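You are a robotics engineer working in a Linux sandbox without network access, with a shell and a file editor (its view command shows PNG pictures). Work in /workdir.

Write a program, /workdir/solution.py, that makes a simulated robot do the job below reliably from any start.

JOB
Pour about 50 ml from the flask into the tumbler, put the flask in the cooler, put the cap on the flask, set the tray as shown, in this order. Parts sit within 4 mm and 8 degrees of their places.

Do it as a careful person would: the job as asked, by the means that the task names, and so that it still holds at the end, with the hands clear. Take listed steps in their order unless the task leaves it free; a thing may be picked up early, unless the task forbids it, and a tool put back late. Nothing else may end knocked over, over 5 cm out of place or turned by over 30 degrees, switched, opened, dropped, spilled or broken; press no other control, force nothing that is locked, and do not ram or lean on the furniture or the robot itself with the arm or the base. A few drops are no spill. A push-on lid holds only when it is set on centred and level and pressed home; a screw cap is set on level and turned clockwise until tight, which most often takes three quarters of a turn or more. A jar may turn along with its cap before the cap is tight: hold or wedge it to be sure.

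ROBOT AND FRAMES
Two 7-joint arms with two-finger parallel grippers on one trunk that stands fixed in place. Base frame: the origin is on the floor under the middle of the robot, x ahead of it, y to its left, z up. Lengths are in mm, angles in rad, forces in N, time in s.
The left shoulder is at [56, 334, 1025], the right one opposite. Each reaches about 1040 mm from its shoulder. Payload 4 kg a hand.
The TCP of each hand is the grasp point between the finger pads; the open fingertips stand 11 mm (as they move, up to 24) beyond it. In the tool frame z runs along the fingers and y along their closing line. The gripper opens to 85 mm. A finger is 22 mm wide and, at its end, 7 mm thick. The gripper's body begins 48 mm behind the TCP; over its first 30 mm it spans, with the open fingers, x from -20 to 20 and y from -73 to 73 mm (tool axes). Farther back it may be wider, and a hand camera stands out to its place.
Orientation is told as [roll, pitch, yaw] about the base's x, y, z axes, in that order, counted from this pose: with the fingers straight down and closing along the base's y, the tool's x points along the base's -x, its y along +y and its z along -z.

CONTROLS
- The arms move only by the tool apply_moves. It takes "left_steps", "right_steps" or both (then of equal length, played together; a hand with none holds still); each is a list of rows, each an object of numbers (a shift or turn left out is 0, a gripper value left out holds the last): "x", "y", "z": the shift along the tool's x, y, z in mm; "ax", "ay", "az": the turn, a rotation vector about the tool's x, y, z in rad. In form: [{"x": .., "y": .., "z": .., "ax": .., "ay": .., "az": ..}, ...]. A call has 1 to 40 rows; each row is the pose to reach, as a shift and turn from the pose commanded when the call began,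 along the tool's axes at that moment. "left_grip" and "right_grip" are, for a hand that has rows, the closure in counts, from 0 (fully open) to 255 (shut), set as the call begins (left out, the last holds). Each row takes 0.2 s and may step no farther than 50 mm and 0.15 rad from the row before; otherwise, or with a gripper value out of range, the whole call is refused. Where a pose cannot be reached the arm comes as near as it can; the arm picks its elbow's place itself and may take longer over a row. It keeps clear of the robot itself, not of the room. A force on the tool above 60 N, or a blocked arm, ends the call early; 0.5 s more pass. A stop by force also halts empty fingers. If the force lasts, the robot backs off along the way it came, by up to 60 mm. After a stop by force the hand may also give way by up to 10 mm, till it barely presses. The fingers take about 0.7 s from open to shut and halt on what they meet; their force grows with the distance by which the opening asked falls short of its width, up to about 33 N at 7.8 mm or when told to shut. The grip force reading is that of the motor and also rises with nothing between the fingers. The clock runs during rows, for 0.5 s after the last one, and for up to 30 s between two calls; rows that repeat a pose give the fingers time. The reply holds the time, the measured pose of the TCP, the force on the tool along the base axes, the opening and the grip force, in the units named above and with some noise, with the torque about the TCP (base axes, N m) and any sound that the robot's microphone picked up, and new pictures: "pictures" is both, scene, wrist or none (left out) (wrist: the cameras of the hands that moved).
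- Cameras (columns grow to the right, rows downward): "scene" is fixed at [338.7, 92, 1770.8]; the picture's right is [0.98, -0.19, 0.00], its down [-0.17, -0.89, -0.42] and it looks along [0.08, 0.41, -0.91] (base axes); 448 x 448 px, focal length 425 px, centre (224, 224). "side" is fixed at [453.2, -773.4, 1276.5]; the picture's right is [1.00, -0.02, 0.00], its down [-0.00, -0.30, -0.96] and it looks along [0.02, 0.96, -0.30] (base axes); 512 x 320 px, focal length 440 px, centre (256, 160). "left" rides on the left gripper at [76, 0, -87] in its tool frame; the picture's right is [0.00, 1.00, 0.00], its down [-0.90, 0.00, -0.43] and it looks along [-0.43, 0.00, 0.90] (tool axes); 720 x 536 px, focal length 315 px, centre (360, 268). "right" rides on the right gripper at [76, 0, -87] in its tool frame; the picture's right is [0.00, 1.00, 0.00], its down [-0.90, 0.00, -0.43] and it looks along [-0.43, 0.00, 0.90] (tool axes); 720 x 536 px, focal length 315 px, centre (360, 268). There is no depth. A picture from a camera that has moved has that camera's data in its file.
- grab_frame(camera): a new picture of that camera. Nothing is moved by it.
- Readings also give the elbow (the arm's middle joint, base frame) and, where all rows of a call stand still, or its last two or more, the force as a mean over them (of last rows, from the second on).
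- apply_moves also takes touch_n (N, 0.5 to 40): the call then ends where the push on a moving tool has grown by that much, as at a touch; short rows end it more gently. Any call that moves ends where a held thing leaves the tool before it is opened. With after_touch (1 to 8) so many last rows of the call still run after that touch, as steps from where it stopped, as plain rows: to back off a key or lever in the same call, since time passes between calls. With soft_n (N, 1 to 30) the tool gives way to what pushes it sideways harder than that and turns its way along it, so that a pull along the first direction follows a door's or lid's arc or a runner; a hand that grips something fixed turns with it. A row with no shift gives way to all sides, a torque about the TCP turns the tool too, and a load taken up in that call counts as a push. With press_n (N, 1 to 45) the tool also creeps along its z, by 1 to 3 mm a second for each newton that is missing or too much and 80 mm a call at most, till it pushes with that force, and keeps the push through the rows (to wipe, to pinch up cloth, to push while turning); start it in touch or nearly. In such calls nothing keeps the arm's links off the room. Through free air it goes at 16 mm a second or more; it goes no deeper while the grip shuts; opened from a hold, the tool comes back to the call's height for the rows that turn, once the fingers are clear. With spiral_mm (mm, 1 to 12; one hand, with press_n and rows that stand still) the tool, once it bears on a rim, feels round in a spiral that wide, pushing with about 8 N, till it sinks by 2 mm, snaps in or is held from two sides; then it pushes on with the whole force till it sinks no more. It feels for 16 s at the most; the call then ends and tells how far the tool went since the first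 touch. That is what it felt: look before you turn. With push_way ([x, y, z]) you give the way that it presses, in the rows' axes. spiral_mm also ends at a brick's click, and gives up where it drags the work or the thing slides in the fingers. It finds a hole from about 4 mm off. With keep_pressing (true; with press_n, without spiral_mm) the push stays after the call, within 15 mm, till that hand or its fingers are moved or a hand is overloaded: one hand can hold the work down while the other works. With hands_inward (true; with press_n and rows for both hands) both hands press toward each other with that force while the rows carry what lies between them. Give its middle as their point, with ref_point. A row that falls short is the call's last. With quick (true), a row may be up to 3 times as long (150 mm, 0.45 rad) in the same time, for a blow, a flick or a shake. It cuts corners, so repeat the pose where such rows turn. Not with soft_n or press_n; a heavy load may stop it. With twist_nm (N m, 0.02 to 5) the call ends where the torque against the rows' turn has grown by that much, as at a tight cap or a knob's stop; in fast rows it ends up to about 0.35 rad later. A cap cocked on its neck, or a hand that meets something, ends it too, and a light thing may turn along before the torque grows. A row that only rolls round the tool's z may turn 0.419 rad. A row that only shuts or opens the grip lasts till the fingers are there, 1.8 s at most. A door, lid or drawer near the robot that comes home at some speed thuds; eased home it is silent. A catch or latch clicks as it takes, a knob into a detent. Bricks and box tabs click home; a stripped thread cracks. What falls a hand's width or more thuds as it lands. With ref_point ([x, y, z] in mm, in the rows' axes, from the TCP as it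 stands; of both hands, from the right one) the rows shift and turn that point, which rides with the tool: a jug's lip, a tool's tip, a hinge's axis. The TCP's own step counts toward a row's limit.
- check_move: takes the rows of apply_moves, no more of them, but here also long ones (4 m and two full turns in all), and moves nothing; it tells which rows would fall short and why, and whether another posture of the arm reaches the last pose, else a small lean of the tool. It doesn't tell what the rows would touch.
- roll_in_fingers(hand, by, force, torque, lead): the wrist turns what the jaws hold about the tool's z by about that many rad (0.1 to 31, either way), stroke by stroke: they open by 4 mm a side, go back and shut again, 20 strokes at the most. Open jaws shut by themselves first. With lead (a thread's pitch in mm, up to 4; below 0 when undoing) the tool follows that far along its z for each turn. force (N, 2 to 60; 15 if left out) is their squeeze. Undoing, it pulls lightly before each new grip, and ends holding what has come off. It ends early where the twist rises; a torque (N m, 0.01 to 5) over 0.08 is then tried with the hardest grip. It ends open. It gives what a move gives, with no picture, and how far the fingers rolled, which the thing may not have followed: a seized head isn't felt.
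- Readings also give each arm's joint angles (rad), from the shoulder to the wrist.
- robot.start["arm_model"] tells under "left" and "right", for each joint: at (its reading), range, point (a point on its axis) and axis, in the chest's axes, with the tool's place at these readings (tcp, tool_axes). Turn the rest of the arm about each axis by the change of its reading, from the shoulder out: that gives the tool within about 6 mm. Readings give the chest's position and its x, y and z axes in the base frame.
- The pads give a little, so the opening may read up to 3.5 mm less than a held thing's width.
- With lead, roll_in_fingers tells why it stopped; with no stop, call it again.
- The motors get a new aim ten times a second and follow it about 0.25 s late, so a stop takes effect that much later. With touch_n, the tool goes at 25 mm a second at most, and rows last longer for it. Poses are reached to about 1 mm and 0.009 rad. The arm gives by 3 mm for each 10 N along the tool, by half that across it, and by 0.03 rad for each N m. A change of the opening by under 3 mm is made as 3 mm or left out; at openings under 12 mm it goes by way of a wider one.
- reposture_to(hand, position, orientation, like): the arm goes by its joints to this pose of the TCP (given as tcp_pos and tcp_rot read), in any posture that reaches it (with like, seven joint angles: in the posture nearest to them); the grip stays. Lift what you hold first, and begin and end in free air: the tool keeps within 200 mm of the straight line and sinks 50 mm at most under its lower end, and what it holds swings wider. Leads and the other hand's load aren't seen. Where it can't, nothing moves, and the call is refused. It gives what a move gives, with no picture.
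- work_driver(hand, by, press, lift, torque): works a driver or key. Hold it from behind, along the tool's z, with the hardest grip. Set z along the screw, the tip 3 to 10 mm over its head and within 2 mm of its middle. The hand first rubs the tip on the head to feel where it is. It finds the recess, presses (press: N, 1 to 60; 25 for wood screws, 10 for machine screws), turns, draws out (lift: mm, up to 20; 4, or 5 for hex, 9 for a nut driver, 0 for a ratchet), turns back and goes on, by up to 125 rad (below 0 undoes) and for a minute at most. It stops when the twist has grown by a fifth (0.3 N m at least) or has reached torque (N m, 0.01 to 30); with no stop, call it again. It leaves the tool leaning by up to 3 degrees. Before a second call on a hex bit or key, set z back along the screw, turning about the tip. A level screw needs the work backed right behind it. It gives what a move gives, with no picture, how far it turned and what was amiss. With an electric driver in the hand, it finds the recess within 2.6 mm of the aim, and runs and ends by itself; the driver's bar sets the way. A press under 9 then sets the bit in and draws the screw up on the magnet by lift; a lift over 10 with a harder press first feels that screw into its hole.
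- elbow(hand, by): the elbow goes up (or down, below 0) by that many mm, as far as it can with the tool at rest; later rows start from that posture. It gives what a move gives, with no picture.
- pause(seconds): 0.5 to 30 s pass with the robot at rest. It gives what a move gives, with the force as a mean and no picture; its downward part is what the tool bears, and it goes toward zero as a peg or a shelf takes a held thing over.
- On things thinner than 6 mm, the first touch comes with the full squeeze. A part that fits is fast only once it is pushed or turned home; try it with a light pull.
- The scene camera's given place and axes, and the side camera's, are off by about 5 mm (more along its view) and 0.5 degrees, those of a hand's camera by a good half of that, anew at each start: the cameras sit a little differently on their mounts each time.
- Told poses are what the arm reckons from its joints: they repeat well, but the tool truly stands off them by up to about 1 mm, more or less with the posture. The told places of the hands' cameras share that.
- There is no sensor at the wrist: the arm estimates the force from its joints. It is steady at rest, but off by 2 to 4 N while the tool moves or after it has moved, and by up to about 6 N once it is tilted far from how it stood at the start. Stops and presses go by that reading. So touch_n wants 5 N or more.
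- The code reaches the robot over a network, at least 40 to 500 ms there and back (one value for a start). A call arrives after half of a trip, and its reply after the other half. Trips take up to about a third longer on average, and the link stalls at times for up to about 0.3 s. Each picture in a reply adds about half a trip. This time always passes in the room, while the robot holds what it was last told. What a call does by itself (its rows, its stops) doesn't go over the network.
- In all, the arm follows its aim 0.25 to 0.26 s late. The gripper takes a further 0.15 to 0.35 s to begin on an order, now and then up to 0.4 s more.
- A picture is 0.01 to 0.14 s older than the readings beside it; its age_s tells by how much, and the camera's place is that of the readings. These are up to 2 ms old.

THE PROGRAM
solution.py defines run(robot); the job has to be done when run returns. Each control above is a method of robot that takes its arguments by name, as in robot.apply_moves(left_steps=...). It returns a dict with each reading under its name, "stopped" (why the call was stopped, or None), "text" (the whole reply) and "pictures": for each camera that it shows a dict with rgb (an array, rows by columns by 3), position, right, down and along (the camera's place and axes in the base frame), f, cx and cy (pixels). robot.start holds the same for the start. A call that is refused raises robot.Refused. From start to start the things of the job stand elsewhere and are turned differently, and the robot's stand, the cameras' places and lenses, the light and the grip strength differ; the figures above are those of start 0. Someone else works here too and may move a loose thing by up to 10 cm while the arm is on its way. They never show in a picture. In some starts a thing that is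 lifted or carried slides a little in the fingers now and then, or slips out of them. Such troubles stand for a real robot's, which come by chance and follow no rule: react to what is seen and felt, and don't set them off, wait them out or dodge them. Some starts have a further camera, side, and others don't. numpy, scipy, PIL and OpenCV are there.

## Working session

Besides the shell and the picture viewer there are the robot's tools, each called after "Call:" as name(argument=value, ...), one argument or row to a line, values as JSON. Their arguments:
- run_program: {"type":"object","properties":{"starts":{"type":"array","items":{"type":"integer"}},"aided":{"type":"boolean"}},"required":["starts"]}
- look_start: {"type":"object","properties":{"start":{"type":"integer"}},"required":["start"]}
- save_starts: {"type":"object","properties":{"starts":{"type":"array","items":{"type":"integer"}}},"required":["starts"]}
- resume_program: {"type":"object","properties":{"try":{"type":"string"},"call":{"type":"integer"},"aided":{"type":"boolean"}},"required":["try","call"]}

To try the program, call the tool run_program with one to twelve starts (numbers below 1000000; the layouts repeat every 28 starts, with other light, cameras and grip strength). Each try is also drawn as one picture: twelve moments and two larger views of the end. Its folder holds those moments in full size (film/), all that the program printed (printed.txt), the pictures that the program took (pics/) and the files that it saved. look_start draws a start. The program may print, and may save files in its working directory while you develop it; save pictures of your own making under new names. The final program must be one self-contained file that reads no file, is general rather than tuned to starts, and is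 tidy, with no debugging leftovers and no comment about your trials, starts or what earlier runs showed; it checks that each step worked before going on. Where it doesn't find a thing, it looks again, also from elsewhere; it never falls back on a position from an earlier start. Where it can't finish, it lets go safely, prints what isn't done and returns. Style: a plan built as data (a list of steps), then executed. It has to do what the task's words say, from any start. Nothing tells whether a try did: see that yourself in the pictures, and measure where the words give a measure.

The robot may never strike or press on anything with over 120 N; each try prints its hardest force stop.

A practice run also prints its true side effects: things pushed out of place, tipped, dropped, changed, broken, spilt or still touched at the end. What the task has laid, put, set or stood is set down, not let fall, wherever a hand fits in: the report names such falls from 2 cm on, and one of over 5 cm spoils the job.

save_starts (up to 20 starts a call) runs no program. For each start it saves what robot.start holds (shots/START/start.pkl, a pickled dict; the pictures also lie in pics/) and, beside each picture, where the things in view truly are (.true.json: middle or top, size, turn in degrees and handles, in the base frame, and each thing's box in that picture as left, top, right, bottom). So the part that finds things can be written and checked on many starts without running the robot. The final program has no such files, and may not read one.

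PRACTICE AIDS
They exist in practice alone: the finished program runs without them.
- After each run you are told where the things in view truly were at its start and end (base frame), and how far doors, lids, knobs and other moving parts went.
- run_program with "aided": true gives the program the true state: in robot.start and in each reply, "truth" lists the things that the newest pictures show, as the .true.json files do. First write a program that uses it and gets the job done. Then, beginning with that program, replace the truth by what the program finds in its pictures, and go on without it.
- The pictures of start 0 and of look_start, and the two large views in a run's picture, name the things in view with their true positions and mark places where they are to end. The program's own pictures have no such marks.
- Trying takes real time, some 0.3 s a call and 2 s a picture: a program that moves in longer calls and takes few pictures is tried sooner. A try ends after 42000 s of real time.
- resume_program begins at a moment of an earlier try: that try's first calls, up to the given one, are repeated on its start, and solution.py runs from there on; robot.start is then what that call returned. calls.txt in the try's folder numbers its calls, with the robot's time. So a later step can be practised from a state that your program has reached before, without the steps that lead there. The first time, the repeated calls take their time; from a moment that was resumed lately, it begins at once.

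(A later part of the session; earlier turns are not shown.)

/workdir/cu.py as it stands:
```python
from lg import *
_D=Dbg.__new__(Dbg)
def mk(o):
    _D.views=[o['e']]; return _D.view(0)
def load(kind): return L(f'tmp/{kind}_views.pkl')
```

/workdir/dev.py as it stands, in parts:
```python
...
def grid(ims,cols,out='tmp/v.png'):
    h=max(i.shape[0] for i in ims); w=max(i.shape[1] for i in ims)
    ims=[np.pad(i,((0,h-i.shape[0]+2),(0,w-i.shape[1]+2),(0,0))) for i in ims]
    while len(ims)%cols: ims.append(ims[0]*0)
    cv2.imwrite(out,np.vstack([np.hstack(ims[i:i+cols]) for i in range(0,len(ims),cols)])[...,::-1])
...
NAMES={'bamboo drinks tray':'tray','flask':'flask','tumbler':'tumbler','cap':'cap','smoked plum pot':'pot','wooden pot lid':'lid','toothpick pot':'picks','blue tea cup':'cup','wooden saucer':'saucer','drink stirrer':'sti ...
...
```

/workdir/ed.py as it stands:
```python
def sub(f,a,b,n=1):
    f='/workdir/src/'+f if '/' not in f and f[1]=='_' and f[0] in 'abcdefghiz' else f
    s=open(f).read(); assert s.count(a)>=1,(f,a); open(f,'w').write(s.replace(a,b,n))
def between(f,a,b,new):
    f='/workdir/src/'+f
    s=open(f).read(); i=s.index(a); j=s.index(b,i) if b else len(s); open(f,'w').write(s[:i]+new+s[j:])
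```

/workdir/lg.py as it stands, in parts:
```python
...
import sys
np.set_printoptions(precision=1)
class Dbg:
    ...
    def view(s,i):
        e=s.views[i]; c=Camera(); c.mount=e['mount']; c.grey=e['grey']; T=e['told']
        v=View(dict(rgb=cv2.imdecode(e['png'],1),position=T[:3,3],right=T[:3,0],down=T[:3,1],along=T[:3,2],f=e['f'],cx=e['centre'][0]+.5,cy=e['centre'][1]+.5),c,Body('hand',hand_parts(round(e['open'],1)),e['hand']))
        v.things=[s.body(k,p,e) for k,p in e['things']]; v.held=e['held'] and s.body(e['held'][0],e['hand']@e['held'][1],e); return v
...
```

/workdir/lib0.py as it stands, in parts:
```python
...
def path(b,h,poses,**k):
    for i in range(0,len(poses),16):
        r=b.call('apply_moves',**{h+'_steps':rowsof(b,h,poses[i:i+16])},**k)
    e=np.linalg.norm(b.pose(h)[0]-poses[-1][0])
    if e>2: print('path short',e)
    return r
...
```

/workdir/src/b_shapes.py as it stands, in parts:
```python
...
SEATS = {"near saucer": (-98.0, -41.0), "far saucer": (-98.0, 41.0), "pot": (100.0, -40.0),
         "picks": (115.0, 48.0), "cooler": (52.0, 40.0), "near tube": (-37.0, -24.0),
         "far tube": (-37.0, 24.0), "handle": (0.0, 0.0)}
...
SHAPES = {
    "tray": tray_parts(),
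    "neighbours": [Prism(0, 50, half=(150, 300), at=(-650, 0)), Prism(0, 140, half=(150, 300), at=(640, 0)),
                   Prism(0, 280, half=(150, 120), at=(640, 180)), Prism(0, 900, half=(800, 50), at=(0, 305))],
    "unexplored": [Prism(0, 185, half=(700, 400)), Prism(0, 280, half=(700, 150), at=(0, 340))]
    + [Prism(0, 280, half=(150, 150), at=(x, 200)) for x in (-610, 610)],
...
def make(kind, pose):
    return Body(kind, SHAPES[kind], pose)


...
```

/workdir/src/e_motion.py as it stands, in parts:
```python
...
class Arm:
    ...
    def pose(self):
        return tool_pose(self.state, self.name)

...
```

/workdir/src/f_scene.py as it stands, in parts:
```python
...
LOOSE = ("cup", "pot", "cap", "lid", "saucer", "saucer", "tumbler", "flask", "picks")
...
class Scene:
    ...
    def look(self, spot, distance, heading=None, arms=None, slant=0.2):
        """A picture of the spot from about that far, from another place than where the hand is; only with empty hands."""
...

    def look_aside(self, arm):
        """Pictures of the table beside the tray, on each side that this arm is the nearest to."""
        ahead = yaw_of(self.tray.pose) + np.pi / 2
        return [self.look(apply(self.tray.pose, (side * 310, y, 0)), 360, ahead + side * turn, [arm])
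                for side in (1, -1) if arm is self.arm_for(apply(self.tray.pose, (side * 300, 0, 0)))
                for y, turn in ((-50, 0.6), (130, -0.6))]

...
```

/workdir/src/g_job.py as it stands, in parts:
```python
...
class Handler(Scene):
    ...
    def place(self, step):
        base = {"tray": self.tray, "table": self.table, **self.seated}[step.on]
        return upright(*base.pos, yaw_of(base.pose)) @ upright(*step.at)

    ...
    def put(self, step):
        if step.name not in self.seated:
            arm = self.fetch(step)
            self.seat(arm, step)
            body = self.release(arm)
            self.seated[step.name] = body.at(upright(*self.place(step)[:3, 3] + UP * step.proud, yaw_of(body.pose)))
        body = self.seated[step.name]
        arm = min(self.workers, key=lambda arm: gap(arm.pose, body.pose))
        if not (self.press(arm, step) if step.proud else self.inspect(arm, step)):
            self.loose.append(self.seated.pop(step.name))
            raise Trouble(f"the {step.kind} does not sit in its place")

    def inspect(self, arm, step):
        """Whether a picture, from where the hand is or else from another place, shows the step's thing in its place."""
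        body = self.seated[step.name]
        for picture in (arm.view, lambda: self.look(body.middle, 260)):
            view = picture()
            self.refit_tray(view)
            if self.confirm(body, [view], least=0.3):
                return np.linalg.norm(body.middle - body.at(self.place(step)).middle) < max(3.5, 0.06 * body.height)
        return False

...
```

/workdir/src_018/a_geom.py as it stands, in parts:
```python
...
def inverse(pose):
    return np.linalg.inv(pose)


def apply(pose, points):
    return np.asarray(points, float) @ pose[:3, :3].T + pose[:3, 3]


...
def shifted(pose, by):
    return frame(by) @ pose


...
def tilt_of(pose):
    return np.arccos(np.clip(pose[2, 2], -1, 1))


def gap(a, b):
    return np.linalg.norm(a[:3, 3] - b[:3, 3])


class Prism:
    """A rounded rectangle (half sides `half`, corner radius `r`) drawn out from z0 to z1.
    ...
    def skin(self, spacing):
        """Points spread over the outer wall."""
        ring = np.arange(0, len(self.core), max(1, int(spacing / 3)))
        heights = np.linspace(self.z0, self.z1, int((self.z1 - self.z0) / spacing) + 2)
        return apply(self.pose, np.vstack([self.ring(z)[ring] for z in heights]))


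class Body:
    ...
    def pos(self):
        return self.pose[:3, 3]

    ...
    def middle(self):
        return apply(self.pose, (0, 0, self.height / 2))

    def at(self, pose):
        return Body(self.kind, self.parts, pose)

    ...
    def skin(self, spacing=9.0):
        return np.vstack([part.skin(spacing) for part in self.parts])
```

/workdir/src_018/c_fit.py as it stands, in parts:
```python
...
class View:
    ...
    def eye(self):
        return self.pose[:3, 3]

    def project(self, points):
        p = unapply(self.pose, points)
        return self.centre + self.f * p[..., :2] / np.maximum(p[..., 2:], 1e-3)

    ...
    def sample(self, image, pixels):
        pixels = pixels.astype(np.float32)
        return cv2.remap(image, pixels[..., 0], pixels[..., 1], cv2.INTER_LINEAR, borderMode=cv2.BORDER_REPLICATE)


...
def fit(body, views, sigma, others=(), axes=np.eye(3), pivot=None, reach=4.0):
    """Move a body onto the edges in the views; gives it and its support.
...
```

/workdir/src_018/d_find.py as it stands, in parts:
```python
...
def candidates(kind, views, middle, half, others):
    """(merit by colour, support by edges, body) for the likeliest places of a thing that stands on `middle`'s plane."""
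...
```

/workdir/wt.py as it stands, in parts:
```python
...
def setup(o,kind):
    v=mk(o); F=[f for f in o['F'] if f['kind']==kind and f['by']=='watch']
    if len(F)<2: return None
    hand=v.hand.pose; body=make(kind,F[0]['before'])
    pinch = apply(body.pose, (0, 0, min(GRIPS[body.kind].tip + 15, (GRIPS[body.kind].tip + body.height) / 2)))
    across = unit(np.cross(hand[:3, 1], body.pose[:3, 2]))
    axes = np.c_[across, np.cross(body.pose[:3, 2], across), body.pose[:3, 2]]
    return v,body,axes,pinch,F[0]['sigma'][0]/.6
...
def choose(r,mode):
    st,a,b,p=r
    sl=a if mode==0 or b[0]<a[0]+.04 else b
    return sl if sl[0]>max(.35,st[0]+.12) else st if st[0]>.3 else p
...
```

```bash
cd /workdir && grep -n '"cup": \[Prism\|"tumbler": \[Prism\|"picks": \[Prism' src/*.py && cat > ring.py <<'E'
from cu import *
from scipy.ndimage import maximum_filter
kind=sys.argv[1]; r0,r1,z0,z1=map(float,sys.argv[2:6])
O=[o for o in load(kind) if o['k']=='close_on' and o['t']['tilt']==0 and o['t']['foot_top_z'][0]<742]
rs=np.arange(r0,r1,.1); zs=np.arange(z0,z1,.1)
A=np.zeros((2,len(zs),len(rs)))
for o in O:
    v=mk(o); f=[f for f in o['F'] if f['kind']==kind][-1]; c=f['after'][:3,3].copy(); c[2]=740
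    a0=np.arctan2(*(v.eye-c)[1::-1])
    g=np.sqrt(sum(cv2.Sobel(v.smooth,cv2.CV_32F,dx,1-dx,scale=1/8)**2 for dx in(0,1)).sum(-1)); g=np.minimum(g,.05)
    for h,angs in enumerate((np.linspace(-1.3,1.3,27),np.linspace(1.7,2*np.pi-1.7,27))):
        for a in angs:
            P=c+np.stack(np.broadcast_arrays(rs[None]*np.cos(a0+a),rs[None]*np.sin(a0+a),zs[:,None]),-1)
            A[h]+=v.sample(g,v.project(P))
for h in range(2):
    m=(A[h]==maximum_filter(A[h],11))
    P=sorted([(round(A[h,i,j]/A.max(),2),'z%.1f r%.1f'%(zs[i],rs[j])) for i,j in zip(*np.nonzero(m))],reverse=True)[:6]
    print(kind,len(O),('near','far')[h],[(float(a),b) for a,b in P])
E
python ring.py tumbler 22 30 52 72; python ring.py picks 9 16 30 44; python ring.py picks 9 16 -3 8
cat > t1.py <<'E'
from cu import *
ims=[]
O=load('picks')
for r,i in (('018_start35',117),('018_start35',119),('018_start35',121),('013_start74',72),('015_start31',104),('013_start30',77),('016_start100',None),('019_start5',None)):
    c=[o for o in O if o['r']==r and (o['i']==i if i else o['k']=='held')]
    if not c: continue
    o=c[-1]; v=mk(o); f=[f for f in o['F'] if f['kind']=='picks'][0]; b=make('picks',f['after'])
    px=v.project(apply(b.pose,b.skin())); c=(px.min(0)+px.max(0))/2; s=int((px.max(0)-px.min(0)).max()*1.5)
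    im=cv2.getRectSubPix(enh(v.rgb),(s,s),tuple(map(float,c))); im=cv2.resize(im,(390,390),interpolation=cv2.INTER_CUBIC)[::-1,::-1].copy()
    ims.append(im)
grid(ims,4)
E
python t1.py
```

```text
src/b_shapes.py:54:    "cup": [Prism(0, 57.1, 22.7, 27, edges=""), Prism(57.1, 67.7, 27, wall=2.1, edges="tib")],
src/b_shapes.py:55:    "tumbler": [Prism(0, 57, 22.6, 26.2, edges="", clear=True), Prism(57, 65.6, 26.5, wall=0.3, edges="tb", clear=True),
src/b_shapes.py:60:    "picks": [Prism(0, 39.3, 13.5, edges="tsb"), Prism(39.3, 58, 8, edges="")],
tumbler 51 near [(0.97, 'z68.7 r24.8'), (0.96, 'z68.1 r26.6'), (0.96, 'z65.6 r26.5'), (0.95, 'z57.5 r26.6'), (0.9, 'z62.6 r25.0'), (0.89, 'z71.9 r26.5')]
tumbler 51 far [(1.0, 'z68.5 r25.1'), (0.99, 'z69.4 r26.0'), (0.95, 'z58.7 r25.0'), (0.94, 'z71.0 r23.8'), (0.94, 'z65.3 r27.6'), (0.27, 'z54.3 r24.3')]
picks 49 near [(1.0, 'z39.4 r11.0'), (0.86, 'z39.4 r13.5'), (0.75, 'z43.9 r13.5'), (0.72, 'z43.9 r9.0'), (0.5, 'z30.0 r13.9')]
picks 49 far [(0.84, 'z30.0 r11.5'), (0.83, 'z41.9 r10.9'), (0.8, 'z39.7 r13.6'), (0.8, 'z31.7 r9.0'), (0.79, 'z38.3 r9.0'), (0.79, 'z34.7 r9.0')]
picks 49 near [(0.88, 'z2.4 r13.7'), (0.53, 'z1.2 r10.8'), (0.53, 'z-2.9 r9.8'), (0.53, 'z-1.2 r10.2'), (0.51, 'z7.9 r10.9'), (0.36, 'z0.6 r15.5')]
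picks 49 far [(1.0, 'z6.9 r14.8'), (0.99, 'z1.1 r15.4'), (0.96, 'z7.9 r9.0'), (0.96, 'z7.9 r10.6')]
```

View /workdir/tmp/v.png

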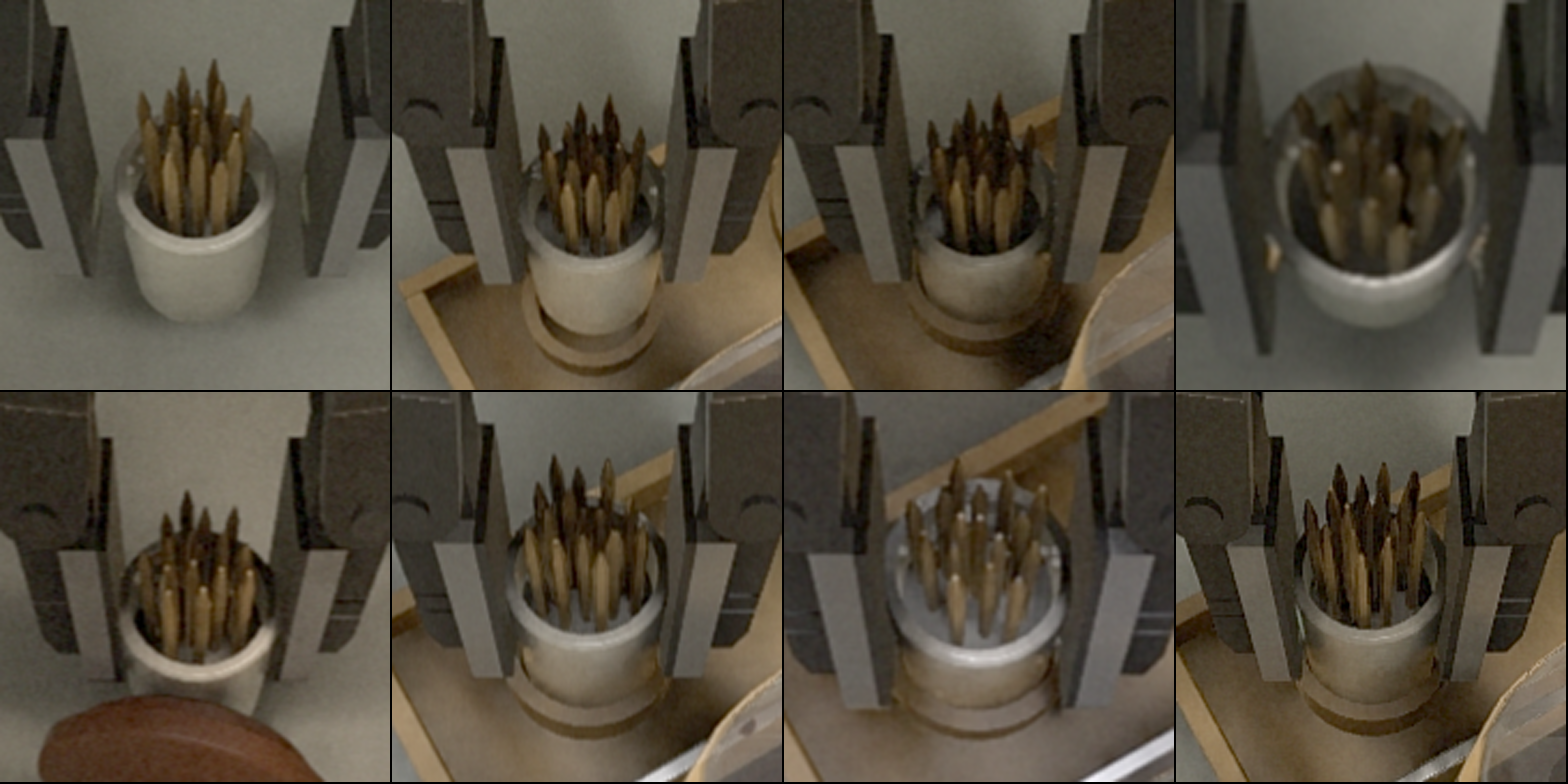

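```bash
cd /workdir && cat > t1.py <<'E'
import wt
from wt import *
V={'tumbler':{
 'ti':[Prism(0, 57, 22.6, 26.2, edges="", clear=True), Prism(57.3, 65.6, 26.5, wall=0.3, edges="tb", clear=True),Prism(65.6, 68.3, 26.7, wall=1.7, edges="ti", clear=True)],
 't':[Prism(0, 57, 22.6, 26.2, edges="", clear=True), Prism(57.3, 65.6, 26.5, wall=0.3, edges="tb", clear=True),Prism(65.6, 68.2, 26.7, wall=1.7, edges="t", clear=True)],
 'i':[Prism(0, 57, 22.6, 26.2, edges="", clear=True), Prism(57.3, 65.6, 26.5, wall=0.3, edges="tb", clear=True),Prism(65.6, 68.4, 26.7, wall=1.7, edges="i", clear=True)],
 'ti,b':[Prism(0, 57, 22.6, 26.2, edges="", clear=True), Prism(57.3, 68.2, 26.6, wall=1.6, edges="tib", clear=True)]},
 'picks':{
 'a':[Prism(2.2,39.4,13.5,wall=2.5,edges="tisb"),Prism(0,36,11.5,edges=""),Prism(36,58,9,edges="")],
 'b':[Prism(1.2,39.4,13.5,wall=2.5,edges="tisb"),Prism(0,36,11.5,edges=""),Prism(36,58,8,edges="")],
 'c':[Prism(2.2,39.4,13.5,wall=2.5,edges="isb"),Prism(0,36,11.5,edges=""),Prism(36,58,9,edges="")]}}
for k in V:
    wt.KIND=k; wt.O=O=[o for o in load(k) if o['k']=='held']
    for n,parts in V[k].items():
        SHAPES[k]=parts
        R=mp.Pool(2).map(job,range(len(O))); I=[i for i,r in enumerate(R) if r]; R=[r for r in R if r]
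        print(k,n,len(R),'backing',np.percentile([r[0][0] for r in R],[5,50,95]).round(2).tolist())
        for mode in (0,1):
            E=np.array([choose(r,mode)[1] for r in R]); print('  ',mode,'med',np.median(E,0),'p90',np.percentile(np.abs(E),90,axis=0),'max',np.abs(E).max(0),'bad',(np.linalg.norm(E[:,:3],axis=1)>3.2).sum())
E
python t1.py
```

```text
tumbler ti 172 backing [0.53, 0.71, 0.77]
   0 med [0.3 0.1 0.5 0.2] p90 [1.1 1.1 1.  0.7] max [ 3.   2.5 11.6  2.9] bad 4
   1 med [0.3 0.1 0.5 0.2] p90 [1.1 1.1 1.  0.7] max [1.8 2.  1.6 2.9] bad 0
tumbler t 172 backing [0.56, 0.71, 0.78]
   0 med [0.3 0.  0.4 0.2] p90 [1.2 1.1 1.1 0.6] max [ 2.7  2.3 11.3  3. ] bad 9
   1 med [0.3 0.  0.4 0.2] p90 [1.2 1.1 1.1 0.6] max [2.7 2.3 4.4 3. ] bad 8
tumbler i 172 backing [0.51, 0.68, 0.74]
   0 med [0.3 0.1 0.6 0.2] p90 [1.2 1.1 1.1 0.8] max [2.5 2.2 8.6 2.7] bad 4
   1 med [0.3 0.1 0.6 0.2] p90 [1.2 1.1 1.1 0.8] max [2.2 2.1 1.8 2.1] bad 0
tumbler ti,b 172 backing [0.57, 0.68, 0.73]
   0 med [0.1 0.  0.4 0.3] p90 [1.1 1.1 1.1 0.8] max [ 2.1  2.3 12.2  4.1] bad 7
   1 med [0.1 0.  0.4 0.3] p90 [1.1 1.1 1.1 0.8] max [2.1 2.3 3.2 3.1] bad 3
picks a 167 backing [0.39, 0.64, 0.77]
   0 med [0.1 0.1 0.5 0.3] p90 [1.  1.3 5.  4.2] max [ 5.6  2.7  7.8 14.6] bad 27
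   1 med [0.1 0.2 0.3 0.3] p90 [1.1 1.4 5.3 3.6] max [ 3.6  2.7 13.  13.6] bad 29
picks b 167 backing [0.4, 0.64, 0.76]
   0 med [0.  0.1 0.5 0.3] p90 [0.9 1.3 5.5 2.7] max [ 2.2  2.  11.  14.7] bad 25
   1 med [0.  0.1 0.3 0.3] p90 [1.  1.4 4.1 2.7] max [ 2.2  2.3  8.9 13.8] bad 24
picks c 167 backing [0.36, 0.61, 0.75]
   0 med [0.1 0.1 0.6 0.3] p90 [1.1 1.4 4.1 4.5] max [ 5.7  2.5  9.4 14.6] bad 31
   1 med [0.1 0.2 0.4 0.3] p90 [1.1 1.4 4.2 5.3] max [ 5.7  2.5  9.6 13.7] bad 34
```

```bash
cd /workdir && python - <<'E'
import sys; sys.path.insert(0,'/workdir')
from ed import *
sub('b_shapes.py','''Prism(57, 65.6, 26.5, wall=0.3, edges="tb", clear=True),
                Prism(65.6, 68, 26.7, edges="", clear=True)],''','''Prism(57.3, 65.6, 26.5, wall=0.3, edges="tb", clear=True),
                Prism(65.6, 68.3, 26.7, wall=1.7, edges="ti", clear=True)],''')
sub('b_shapes.py','''[Prism(0, 39.3, 13.5, edges="tsb"), Prism(39.3, 58, 8, edges="")]''','''[Prism(1.2, 39.4, 13.5, wall=2.5, edges="tisb"), Prism(0, 36, 11.5, edges=""), Prism(36, 58, 8, edges="")]''')
E
cat > t1.py <<'E'
import wt
from wt import *
k='picks'
wt.KIND=k; wt.O=O=[o for o in load(k) if o['k']=='held']
R=mp.Pool(2).map(job,range(len(O)))
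for o,r in zip(O,R):
    if r and (max(np.linalg.norm(choose(r,m)[1][:3]) for m in(0,1))>3.2):
        v=setup(o,k); lean=np.degrees(np.arccos(-v[0].hand.pose[2,2]))
        print(o['r'][:3],o['r'][9:],o['i'],'lean %.0f'%lean,' '.join('%.2f %s'%(s,e.round().astype(int).tolist()) for s,e in r).replace(', ',','),'tilt',o['t']['tilt'],o['t']['foot_top_z'][0])
E
python t1.py
```

```text
013 30 77 lean 12 0.56 [0,0,1,-1] 0.64 [-1,1,1,2] 0.69 [0,-2,-3,1] 0.00 [0,0,1,-1] tilt 1 748.0
015 31 104 lean 11 0.35 [-6,-1,0,-1] 0.51 [-2,-1,-8,0] 0.50 [-4,-1,-13,0] 0.00 [-6,-1,0,-1] tilt 1 757.0
015 60 110 lean 11 0.45 [0,-2,-1,0] 0.54 [0,-1,-1,0] 0.60 [-1,-1,-4,1] 0.00 [0,-2,-1,0] tilt 0 758.0
016 96 96 lean 12 0.58 [-1,0,1,0] 0.72 [0,1,4,3] 0.65 [-1,-1,-1,2] 0.00 [0,0,1,0] tilt 0 748.0
018 35 119 lean 12 0.40 [0,-1,7,0] 0.74 [1,2,4,0] 0.64 [0,0,-2,0] 0.00 [0,-1,7,0] tilt 0 774.0
018 35 120 lean 9 0.43 [1,0,7,-1] 0.46 [1,1,6,-2] 0.61 [0,1,-1,-2] 0.00 [0,0,7,-1] tilt 3 758.0
018 35 121 lean 9 0.54 [1,0,7,0] 0.57 [0,0,5,-1] 0.57 [1,0,-1,-3] 0.00 [1,0,7,0] tilt 3 748.0
018 35 122 lean 9 0.40 [0,0,8,0] 0.60 [0,1,6,-3] 0.61 [-1,0,-1,-1] 0.00 [0,0,8,0] tilt 3 763.0
018 35 123 lean 9 0.49 [1,1,7,-1] 0.51 [0,0,6,-2] 0.57 [1,1,0,-2] 0.00 [1,0,7,0] tilt 3 748.0
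018 35 124 lean 9 0.41 [0,-1,7,0] 0.66 [0,1,3,0] 0.63 [-1,-1,-1,-1] 0.00 [0,-1,7,0] tilt 3 762.0
018 35 125 lean 9 0.43 [0,0,8,0] 0.60 [1,2,4,-1] 0.50 [0,0,0,-1] 0.00 [0,0,8,1] tilt 2 748.0
018 35 126 lean 8 0.42 [0,0,7,0] 0.56 [0,0,5,-2] 0.62 [0,-1,-1,-1] 0.00 [0,-1,7,0] tilt 3 762.0
018 35 127 lean 8 0.45 [0,1,7,-5] 0.51 [0,1,7,-5] 0.61 [0,1,-2,-6] 0.00 [1,0,7,-5] tilt 8 757.0
018 35 128 lean 8 0.49 [0,1,6,-5] 0.57 [0,1,6,-5] 0.61 [-1,-1,0,-4] 0.00 [0,1,6,-5] tilt 9 771.0
018 35 129 lean 11 0.44 [1,1,7,-10] 0.55 [1,1,4,-8] 0.64 [0,0,-4,-7] 0.00 [1,0,7,-10] tilt 11 756.0
018 35 130 lean 11 0.38 [0,0,6,-10] 0.46 [-1,-1,6,-8] 0.67 [1,2,-4,-6] 0.00 [0,0,6,-10] tilt 11 770.0
018 35 131 lean 13 0.47 [0,0,7,-9] 0.50 [0,1,2,-9] 0.62 [1,2,-4,-6] 0.00 [0,0,7,-10] tilt 11 756.0
018 35 132 lean 12 0.38 [0,0,7,-10] 0.44 [-1,-2,12,-10] 0.76 [0,2,-5,-6] 0.00 [0,0,7,-10] tilt 11 770.0
018 35 133 lean 13 0.40 [0,0,6,-10] 0.51 [0,1,1,-10] 0.64 [0,-1,-7,-9] 0.00 [0,0,6,-10] tilt 12 756.0
018 35 134 lean 13 0.35 [0,0,7,-10] 0.45 [-1,-2,11,-11] 0.73 [0,1,-5,-9] 0.00 [0,0,7,-10] tilt 12 770.0
018 35 135 lean 13 0.45 [0,0,5,-12] 0.51 [1,1,-1,-12] 0.65 [0,1,-5,-13] 0.00 [0,-1,5,-12] tilt 13 755.0
018 35 136 lean 13 0.41 [1,0,6,-12] 0.47 [0,-1,10,-12] 0.68 [1,2,-5,-10] 0.00 [1,0,6,-12] tilt 13 769.0
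018 35 137 lean 11 0.40 [1,0,6,-15] 0.46 [0,-1,11,-13] 0.70 [1,0,-6,-12] 0.00 [1,0,6,-15] tilt 15 756.0
018 35 138 lean 11 0.37 [0,-1,6,-15] 0.49 [-1,-2,11,-14] 0.70 [1,2,-6,-11] 0.00 [0,0,5,-15] tilt 15 771.0
018 35 139 lean 12 0.40 [0,-1,5,-13] 0.45 [-1,-2,9,-13] 0.69 [0,0,-6,-12] 0.00 [0,-1,5,-13] tilt 14 755.0
018 35 140 lean 12 0.35 [0,-1,6,-13] 0.38 [-1,-2,10,-13] 0.64 [0,0,-8,-14] 0.00 [0,0,6,-13] tilt 14 770.0
018 35 141 lean 13 0.42 [0,0,5,-10] 0.53 [1,1,-1,-9] 0.61 [0,0,-7,-10] 0.00 [0,0,5,-10] tilt 12 747.0
019 35 147 lean 28 0.50 [0,0,1,0] 0.54 [0,1,1,6] 0.63 [0,1,-9,0] 0.00 [0,0,1,1] tilt 0 757.0
```

```bash
cd /workdir && python - <<'E'
import sys; sys.path.insert(0,'/workdir')
from ed import *
between('g_job.py','''            sigma = arm.doubt * np.array(''','''        arm.held.pose = inverse(hand) @ body.pose''','''            steady, slid = arm.doubt * np.array([0.6, 0.4, 0.3, 0.006, 0.012, 0.006]), (1.5, 0.5, 4, 0.012, 0.05, 0.012)
            choices = [(0.3, body)]
            for start, sigma, reach, handicap in ((hand @ arm.taken, steady, 2.0 * arm.doubt, 0.0), (body.pose, slid, 9.0, 0.12),
                                                  (shifted(body.pose, -10 * axes[:, 2]), slid, 9.0, 0.27)):
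                found, backing = fit(body.at(start), [view], sigma, (), axes, pinch, reach)
                choices.append((backing - handicap, found))
            body = max(choices, key=first)[1]
''')
E
sed -n '/def watch/,/return view/p' src/g_job.py
cat > ins.py <<'E'
from cu import *
import multiprocessing as mp
cv2.setNumThreads(1)
def job(i):
    o=O[i]; v=mk(o); F=[f for f in o['F'] if f['kind']==KIND and f['by']=='confirm']
    if not F: return None
    T=[f for f in o['F'] if f['kind']=='tray']; ch=T[-1]['after']@inverse(T[0]['before']) if T and T[-1]['s']>.5 else np.eye(4)
    f=F[0]; b=make(KIND,f['before']); others=[t for t in v.things if gap(t.pose,b.pose)>6 or t.kind!=KIND]
    for t in others:
        if t.kind=='tray' or t.pos[2]>746: t.pose=ch@t.pose
    tilt = {"stirrer": 0.02, "handle": 0.01}.get(KIND, 0)
    a,sa=fit(b,[v],(2.5,2.5,.4,tilt,tilt,0),others,reach=4.)
    c,sc=fit(a,[v],(2.5,2.5,1.5,.08,.08,0),others,pivot=a.middle,reach=6.)
    tray=[t for t in others if t.kind=='tray'][0]
    S=min([apply(tray.pose,(*p,0)) for p in SEATS.values()],key=lambda p:np.linalg.norm((p-b.pos)[:2])); S[2]=b.middle[2]
    return sa,sc,np.linalg.norm(a.middle-S),np.linalg.norm(c.middle-S),c.middle[2]-S[2],np.degrees(tilt_of(c.pose)),np.linalg.norm((o['t']['centre']-S)[:2]),o['t']['centre'][2]-S[2],o['t']['tilt']
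for KIND in sys.argv[1:]:
    O=[o for o in load(KIND) if o['k'] in('inspect','put')]
    R=mp.Pool(2).map(job,range(len(O))); P=[(o,r) for o,r in zip(O,R) if r]; A=np.array([r for o,r in P])
    good=A[:,8]<3
    print(KIND,len(A),'sa sc offA offC dz tilt | true off dz tilt'); print('  med',np.median(A[good],0).round(2).tolist()); print('  max',A[good].max(0).round(2).tolist(),'gain',(A[good,1]-A[good,0]).max().round(2)); print('  min',A[good].min(0).round(2).tolist())
    for o,r in P:
        if r[8]>=3 or r[5]>4: print('    ',o['r'],o['i'],np.round(r,2).tolist())
E
python ins.py cup tumbler saucer pot picks stirrer
```

```text
    def watch(self, arm, over_tray=False):
        """A picture, and by it where the held thing sits in the fingers now: as it was taken, or slid and turned."""
        self.check_hold(arm)
        view = arm.view()
        hand = view.hand.pose
        body = arm.held.at(hand @ arm.held.pose)
        if over_tray:
            self.refit_tray(view, body)
        pinch = apply(body.pose, (0, 0, min(GRIPS[body.kind].tip + 15, (GRIPS[body.kind].tip + body.height) / 2)))
        across = unit(np.cross(hand[:3, 1], body.pose[:3, 2]))
        axes = np.c_[across, np.cross(body.pose[:3, 2], across), body.pose[:3, 2]]
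        if body.kind == "flask":
            body = track_flask(body, view, axes, pinch)
        else:
            steady, slid = arm.doubt * np.array([0.6, 0.4, 0.3, 0.006, 0.012, 0.006]), (1.5, 0.5, 4, 0.012, 0.05, 0.012)
            choices = [(0.3, body)]
            for start, sigma, reach, handicap in ((hand @ arm.taken, steady, 2.0 * arm.doubt, 0.0), (body.pose, slid, 9.0, 0.12),
                                                  (shifted(body.pose, -10 * axes[:, 2]), slid, 9.0, 0.27)):
                found, backing = fit(body.at(start), [view], sigma, (), axes, pinch, reach)
                choices.append((backing - handicap, found))
            body = max(choices, key=first)[1]
        arm.held.pose = inverse(hand) @ body.pose
        return view
cup 43 sa sc offA offC dz tilt | true off dz tilt
  med [0.78, 0.79, 0.9, 1.16, 0.24, 0.5, 1.16, 0.32, 0.0]
  max [0.89, 0.89, 2.34, 2.44, 0.97, 1.7, 3.42, 0.99, 0.0] gain 0.03
  min [0.56, 0.55, 0.28, 0.28, -0.71, 0.12, 0.18, -0.08, 0.0]
     019_start5 101 [0.39, 0.43, 1.1, 2.07, -1.18, 4.86, 7.81, 3.22, 11.0]
tumbler 41 sa sc offA offC dz tilt | true off dz tilt
  med [0.75, 0.76, 0.71, 0.92, 0.28, 0.67, 1.01, -0.19, 0.0]
  max [0.8, 0.8, 2.49, 2.58, 0.76, 2.3, 2.23, 0.38, 0.0] gain 0.05
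  min [0.72, 0.73, 0.09, 0.18, -0.11, 0.06, 0.32, -0.64, 0.0]
saucer 86 sa sc offA offC dz tilt | true off dz tilt
  med [0.8, 0.81, 0.58, 0.65, -0.01, 0.66, 0.88, 0.14, 0.0]
  max [0.84, 0.85, 1.3, 1.37, 0.59, 1.44, 2.05, 0.85, 0.0] gain 0.05
  min [0.72, 0.74, 0.05, 0.07, -0.96, 0.14, 0.08, -0.34, 0.0]
pot 47 sa sc offA offC dz tilt | true off dz tilt
  med [0.82, 0.83, 0.47, 0.84, 0.52, 0.83, 0.92, -0.04, 0.0]
  max [0.88, 0.89, 1.1, 1.36, 0.75, 1.28, 2.08, 0.88, 0.0] gain 0.04
  min [0.69, 0.71, 0.12, 0.27, -0.25, 0.13, 0.25, -0.51, 0.0]
picks 43 sa sc offA offC dz tilt | true off dz tilt
  med [0.75, 0.8, 0.43, 1.23, 1.14, 0.81, 0.83, 0.05, 0.0]
  max [0.83, 0.87, 2.37, 2.11, 2.04, 3.68, 2.42, 0.39, 0.0] gain 0.24
  min [0.55, 0.66, 0.07, 0.68, 0.58, 0.13, 0.17, -0.43, 0.0]
stirrer 90 sa sc offA offC dz tilt | true off dz tilt
  med [0.7, 0.73, 0.76, 1.31, 0.15, 0.98, 1.13, 0.94, 0.0]
  max [0.8, 0.82, 3.46, 3.74, 1.05, 2.61, 3.29, 1.61, 2.0] gain 0.19
  min [0.6, 0.64, 0.24, 0.28, -0.53, 0.08, 0.24, -0.05, 0.0]
     012_start31 206 [0.77, 0.79, 5.14, 4.99, -0.11, 2.29, 2.45, 0.93, 4.0]
     012_start35 96 [0.5, 0.54, 1.72, 1.46, -0.03, 1.54, 3.05, 0.72, 4.0]
     012_start42 82 [0.47, 0.42, 1.3, 1.88, 0.2, 6.69, 2.7, 1.16, 4.0]
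     013_start30 85 [0.75, 0.74, 3.76, 3.71, -0.02, 1.26, 2.23, 1.01, 3.0]
     013_start71 82 [0.4, 0.73, 2.99, 3.39, -0.07, 2.78, 2.4, 0.81, 3.0]
     013_start74 90 [0.52, 0.54, 1.25, 1.26, -0.15, 0.35, 2.4, 0.93, 4.0]
     015_start35 311 [0.39, 0.75, 3.52, 3.91, -0.2, 3.03, 3.24, 0.82, 4.0]
     015_start60 139 [0.84, 0.84, 3.58, 3.33, 0.2, 2.19, 1.78, 0.75, 4.0]
     015_start60 205 [0.68, 0.69, 2.23, 2.2, -0.07, 1.37, 3.8, 1.86, 4.0]
     015_start69 117 [0.53, 0.75, 3.3, 2.21, 0.1, 4.1, 1.73, 0.65, 3.0]
     016_start105 81 [0.59, 0.79, 0.79, 0.94, 0.02, 4.06, 2.32, 1.17, 3.0]
     016_start110 95 [0.61, 0.6, 0.11, 0.12, -0.03, 0.04, 4.44, 0.98, 4.0]
     017_start5 111 [0.67, 0.7, 2.82, 2.14, -0.29, 2.96, 2.63, 1.05, 3.0]
     017_start6 110 [0.4, 0.75, 3.74, 3.33, 0.09, 2.95, 3.95, 1.09, 3.0]
     017_start6 119 [0.73, 0.75, 3.99, 3.9, 0.29, 1.48, 2.88, 0.9, 3.0]
     018_start30 206 [0.34, 0.84, 4.26, 3.2, -0.09, 3.85, 2.14, 0.99, 3.0]
     018_start37 139 [0.32, 0.83, 2.97, 3.08, 0.43, 3.99, 2.76, 1.13, 4.0]
     019_start14 154 [0.7, 0.75, 3.7, 4.27, -0.02, 1.54, 2.91, 1.12, 3.0]
     019_start3 168 [0.39, 0.75, 1.16, 3.74, 0.35, 3.07, 2.79, 1.03, 4.0]
     019_start35 165 [0.47, 0.79, 3.77, 4.63, -0.3, 3.29, 3.26, 0.84, 4.0]
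     019_start37 147 [0.67, 0.68, 3.46, 3.01, 0.01, 2.03, 2.3, 1.07, 3.0]
```

```bash
cd /workdir && python - <<'E'
import sys; sys.path.insert(0,'/workdir')
from ed import *
sub('g_job.py','''        body = self.seated[step.name]
        for picture in (arm.view, lambda: self.look(body.middle, 260)):''','''        body = self.seated[step.name]
        least, limit = (0.3, 7.0) if body.height > 100 else (0.5, 3.5)
        for picture in (arm.view, lambda: self.look(body.middle, 260)):''')
sub('g_job.py','''least=0.3):
                return np.linalg.norm(body.middle - body.at(self.place(step)).middle) < max(3.5, 0.06 * body.height)''','''least=least):
                return np.linalg.norm(body.middle - body.at(self.place(step)).middle) < limit''')
E
cat > fs.py <<'E'
from cu import *
import multiprocessing as mp
cv2.setNumThreads(1)
def job(r):
    D=Dbg(r); I=[i for i,e in enumerate(D.views) if 'survey' in D.log[e['n']]['by'] and 'find' not in D.log[e['n']]['by'] or 'look_aside' in e['by'] or 'look_aside' in D.log[e['n']]['by']]
    n=next(i for i,e in enumerate(D.views) if len(e['things'])>12); I=[i for i in range(n)]
    last=D.view(n); V=[]
    for i in I:
        v=D.view(i); e=[e for e in D.views[n:] if e['side']==D.views[i]['side']]
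        if not e: continue
        v.camera.mount=e[0]['mount']; v.camera.grey=e[0]['grey']; V.append(v)
    out={}
    T={t['name']:t for e in D.log[:D.views[n]['n']] for t in e['truth'] or ()}
    TN={v:k for k,v in NAMES.items()}
    for k in ('cup','tumbler','picks'):
        order=[x for x in LOOSE[:LOOSE.index(k)]]
        others=[t for t in last.things if t.kind in order or t.kind not in LOOSE]
        f=candidates(k,V,D.views[n]['table'],(445,210),others)
        if TN[k] in T and f: out[k]=(f[0][0],f[0][1],np.linalg.norm(f[0][2].pos[:2]-T[TN[k]]['centre'][:2]),f[1][0]+2*f[1][1] if len(f)>1 else 0)
    return r,out
runs=[r for r in sorted(os.listdir('runs')) if r[:3] in('012','013','016')]
R=mp.Pool(2).map(job,runs)
for k in ('cup','tumbler','picks'):
    A=np.array([o[k] for r,o in R if k in o]); print(k,len(A),'min',A.min(0),'med',np.median(A,0),'max',A.max(0))
    for r,o in R:
        if k in o and (o[k][1]<.4 or o[k][2]>3 or o[k][0]+2*o[k][1]<1.45): print('  ',r,np.round(o[k],2).tolist())
E
time python fs.py
cat > t1.py <<'E'
from cu import *
for k in ('cup','tumbler','picks'):
    S={}
    for o in load(k):
        F=[f for f in o['F'] if f['kind']==k and f['by']=='confirm']
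        if o['k'] in('held','inspect','put') or not F or o['t']['tilt']: continue
        f=F[0]; v=mk(o); b=make(k,f['before'])
        if np.linalg.norm(b.pos[:2]-o['t']['centre'][:2])>5: continue
        others=[t for t in v.things if t.kind!=k]+([v.held] if v.held else [])
        c,s=fit(b,[v],f['sigma'],others,reach=8. if o['k']=='take' else 4.); S.setdefault(o['k'],[]).append((s,f['s'],np.linalg.norm(c.pos[:2]-o['t']['centre'][:2])))
    for n,A in S.items(): A=np.array(A); print(k,n,len(A),'new/old/err: min',A.min(0),'p10',np.percentile(A,10,axis=0),'med',np.median(A,0),'max',A.max(0))
E
sed -i 's/np.set_printoptions(precision=1)/np.set_printoptions(precision=2)/' lg.py; python t1.py
```

```text
cup take 44 new/old/err: min [0.57 0.53 0.18] p10 [0.71 0.57 0.33] med [0.79 0.71 0.67] max [0.85 0.85 2.18]
cup close_on 44 new/old/err: min [0.74 0.48 0.14] p10 [0.77 0.52 0.33] med [0.8  0.72 0.63] max [0.91 0.85 2.03]
tumbler watch 128 new/old/err: min [0.62 0.63 0.15] p10 [0.71 0.67 0.53] med [0.8  0.72 0.96] max [0.85 0.78 2.76]
tumbler take 51 new/old/err: min [0.6  0.59 0.23] p10 [0.69 0.65 0.35] med [0.73 0.7  0.87] max [0.76 0.77 2.  ]
tumbler close_on 51 new/old/err: min [0.55 0.54 0.15] p10 [0.64 0.65 0.35] med [0.7  0.68 0.88] max [0.77 0.74 2.11]
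picks take 50 new/old/err: min [0.52 0.41 0.07] p10 [0.64 0.61 0.25] med [0.73 0.7  0.8 ] max [0.85 0.83 2.22]
picks close_on 46 new/old/err: min [0.56 0.51 0.06] p10 [0.63 0.62 0.2 ] med [0.7  0.68 0.85] max [0.79 0.8  2.22]multiprocessing.pool.RemoteTraceback: 
"""
Traceback (most recent call last):
  File "/workdir/fs.py", line 18, in job
    f=candidates(k,V,D.views[n]['table'],(445,210),others)
                     ~~~~~~~~~~^^^^^^^^^
KeyError: 'table'
"""

The above exception was the direct cause of the following exception:

Traceback (most recent call last):
  File "/workdir/fs.py", line 22, in <module>
    R=mp.Pool(2).map(job,runs)
KeyError: 'table'

real	0m21.700s
user	0m38.800s
sys	0m2.488s
```

```bash
cd /workdir && sed -i "s/D.views\[n\]\['table'\]/(D.views[n]['table'] if D.views[n].get('table') is not None else last.things[0].pose@upright(0,50,0))/" fs.py && time python fs.py
```

```text
cup 32 min [0.27 0.   0.09 0.  ] med [0.73 0.7  0.9  0.  ] max [ 0.84  0.87 55.67  0.87]
   013_start60 [0.27, 0.26, 49.08, 0.0]
   013_start69 [0.39, 0.0, 55.67, 0.0]
tumbler 32 min [0.43 0.14 0.34 0.  ] med [0.84 0.8  1.   0.27] max [  1.1    0.86 155.65   1.27]
   012_start52 [0.71, 0.14, 155.65, 0.94]
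picks 32 min [0.36 0.64 0.1  0.  ] med [0.73 0.75 0.98 0.  ] max [0.9  0.85 2.43 0.83]
real	0m27.352s
user	0m49.279s
sys	0m3.071s
```

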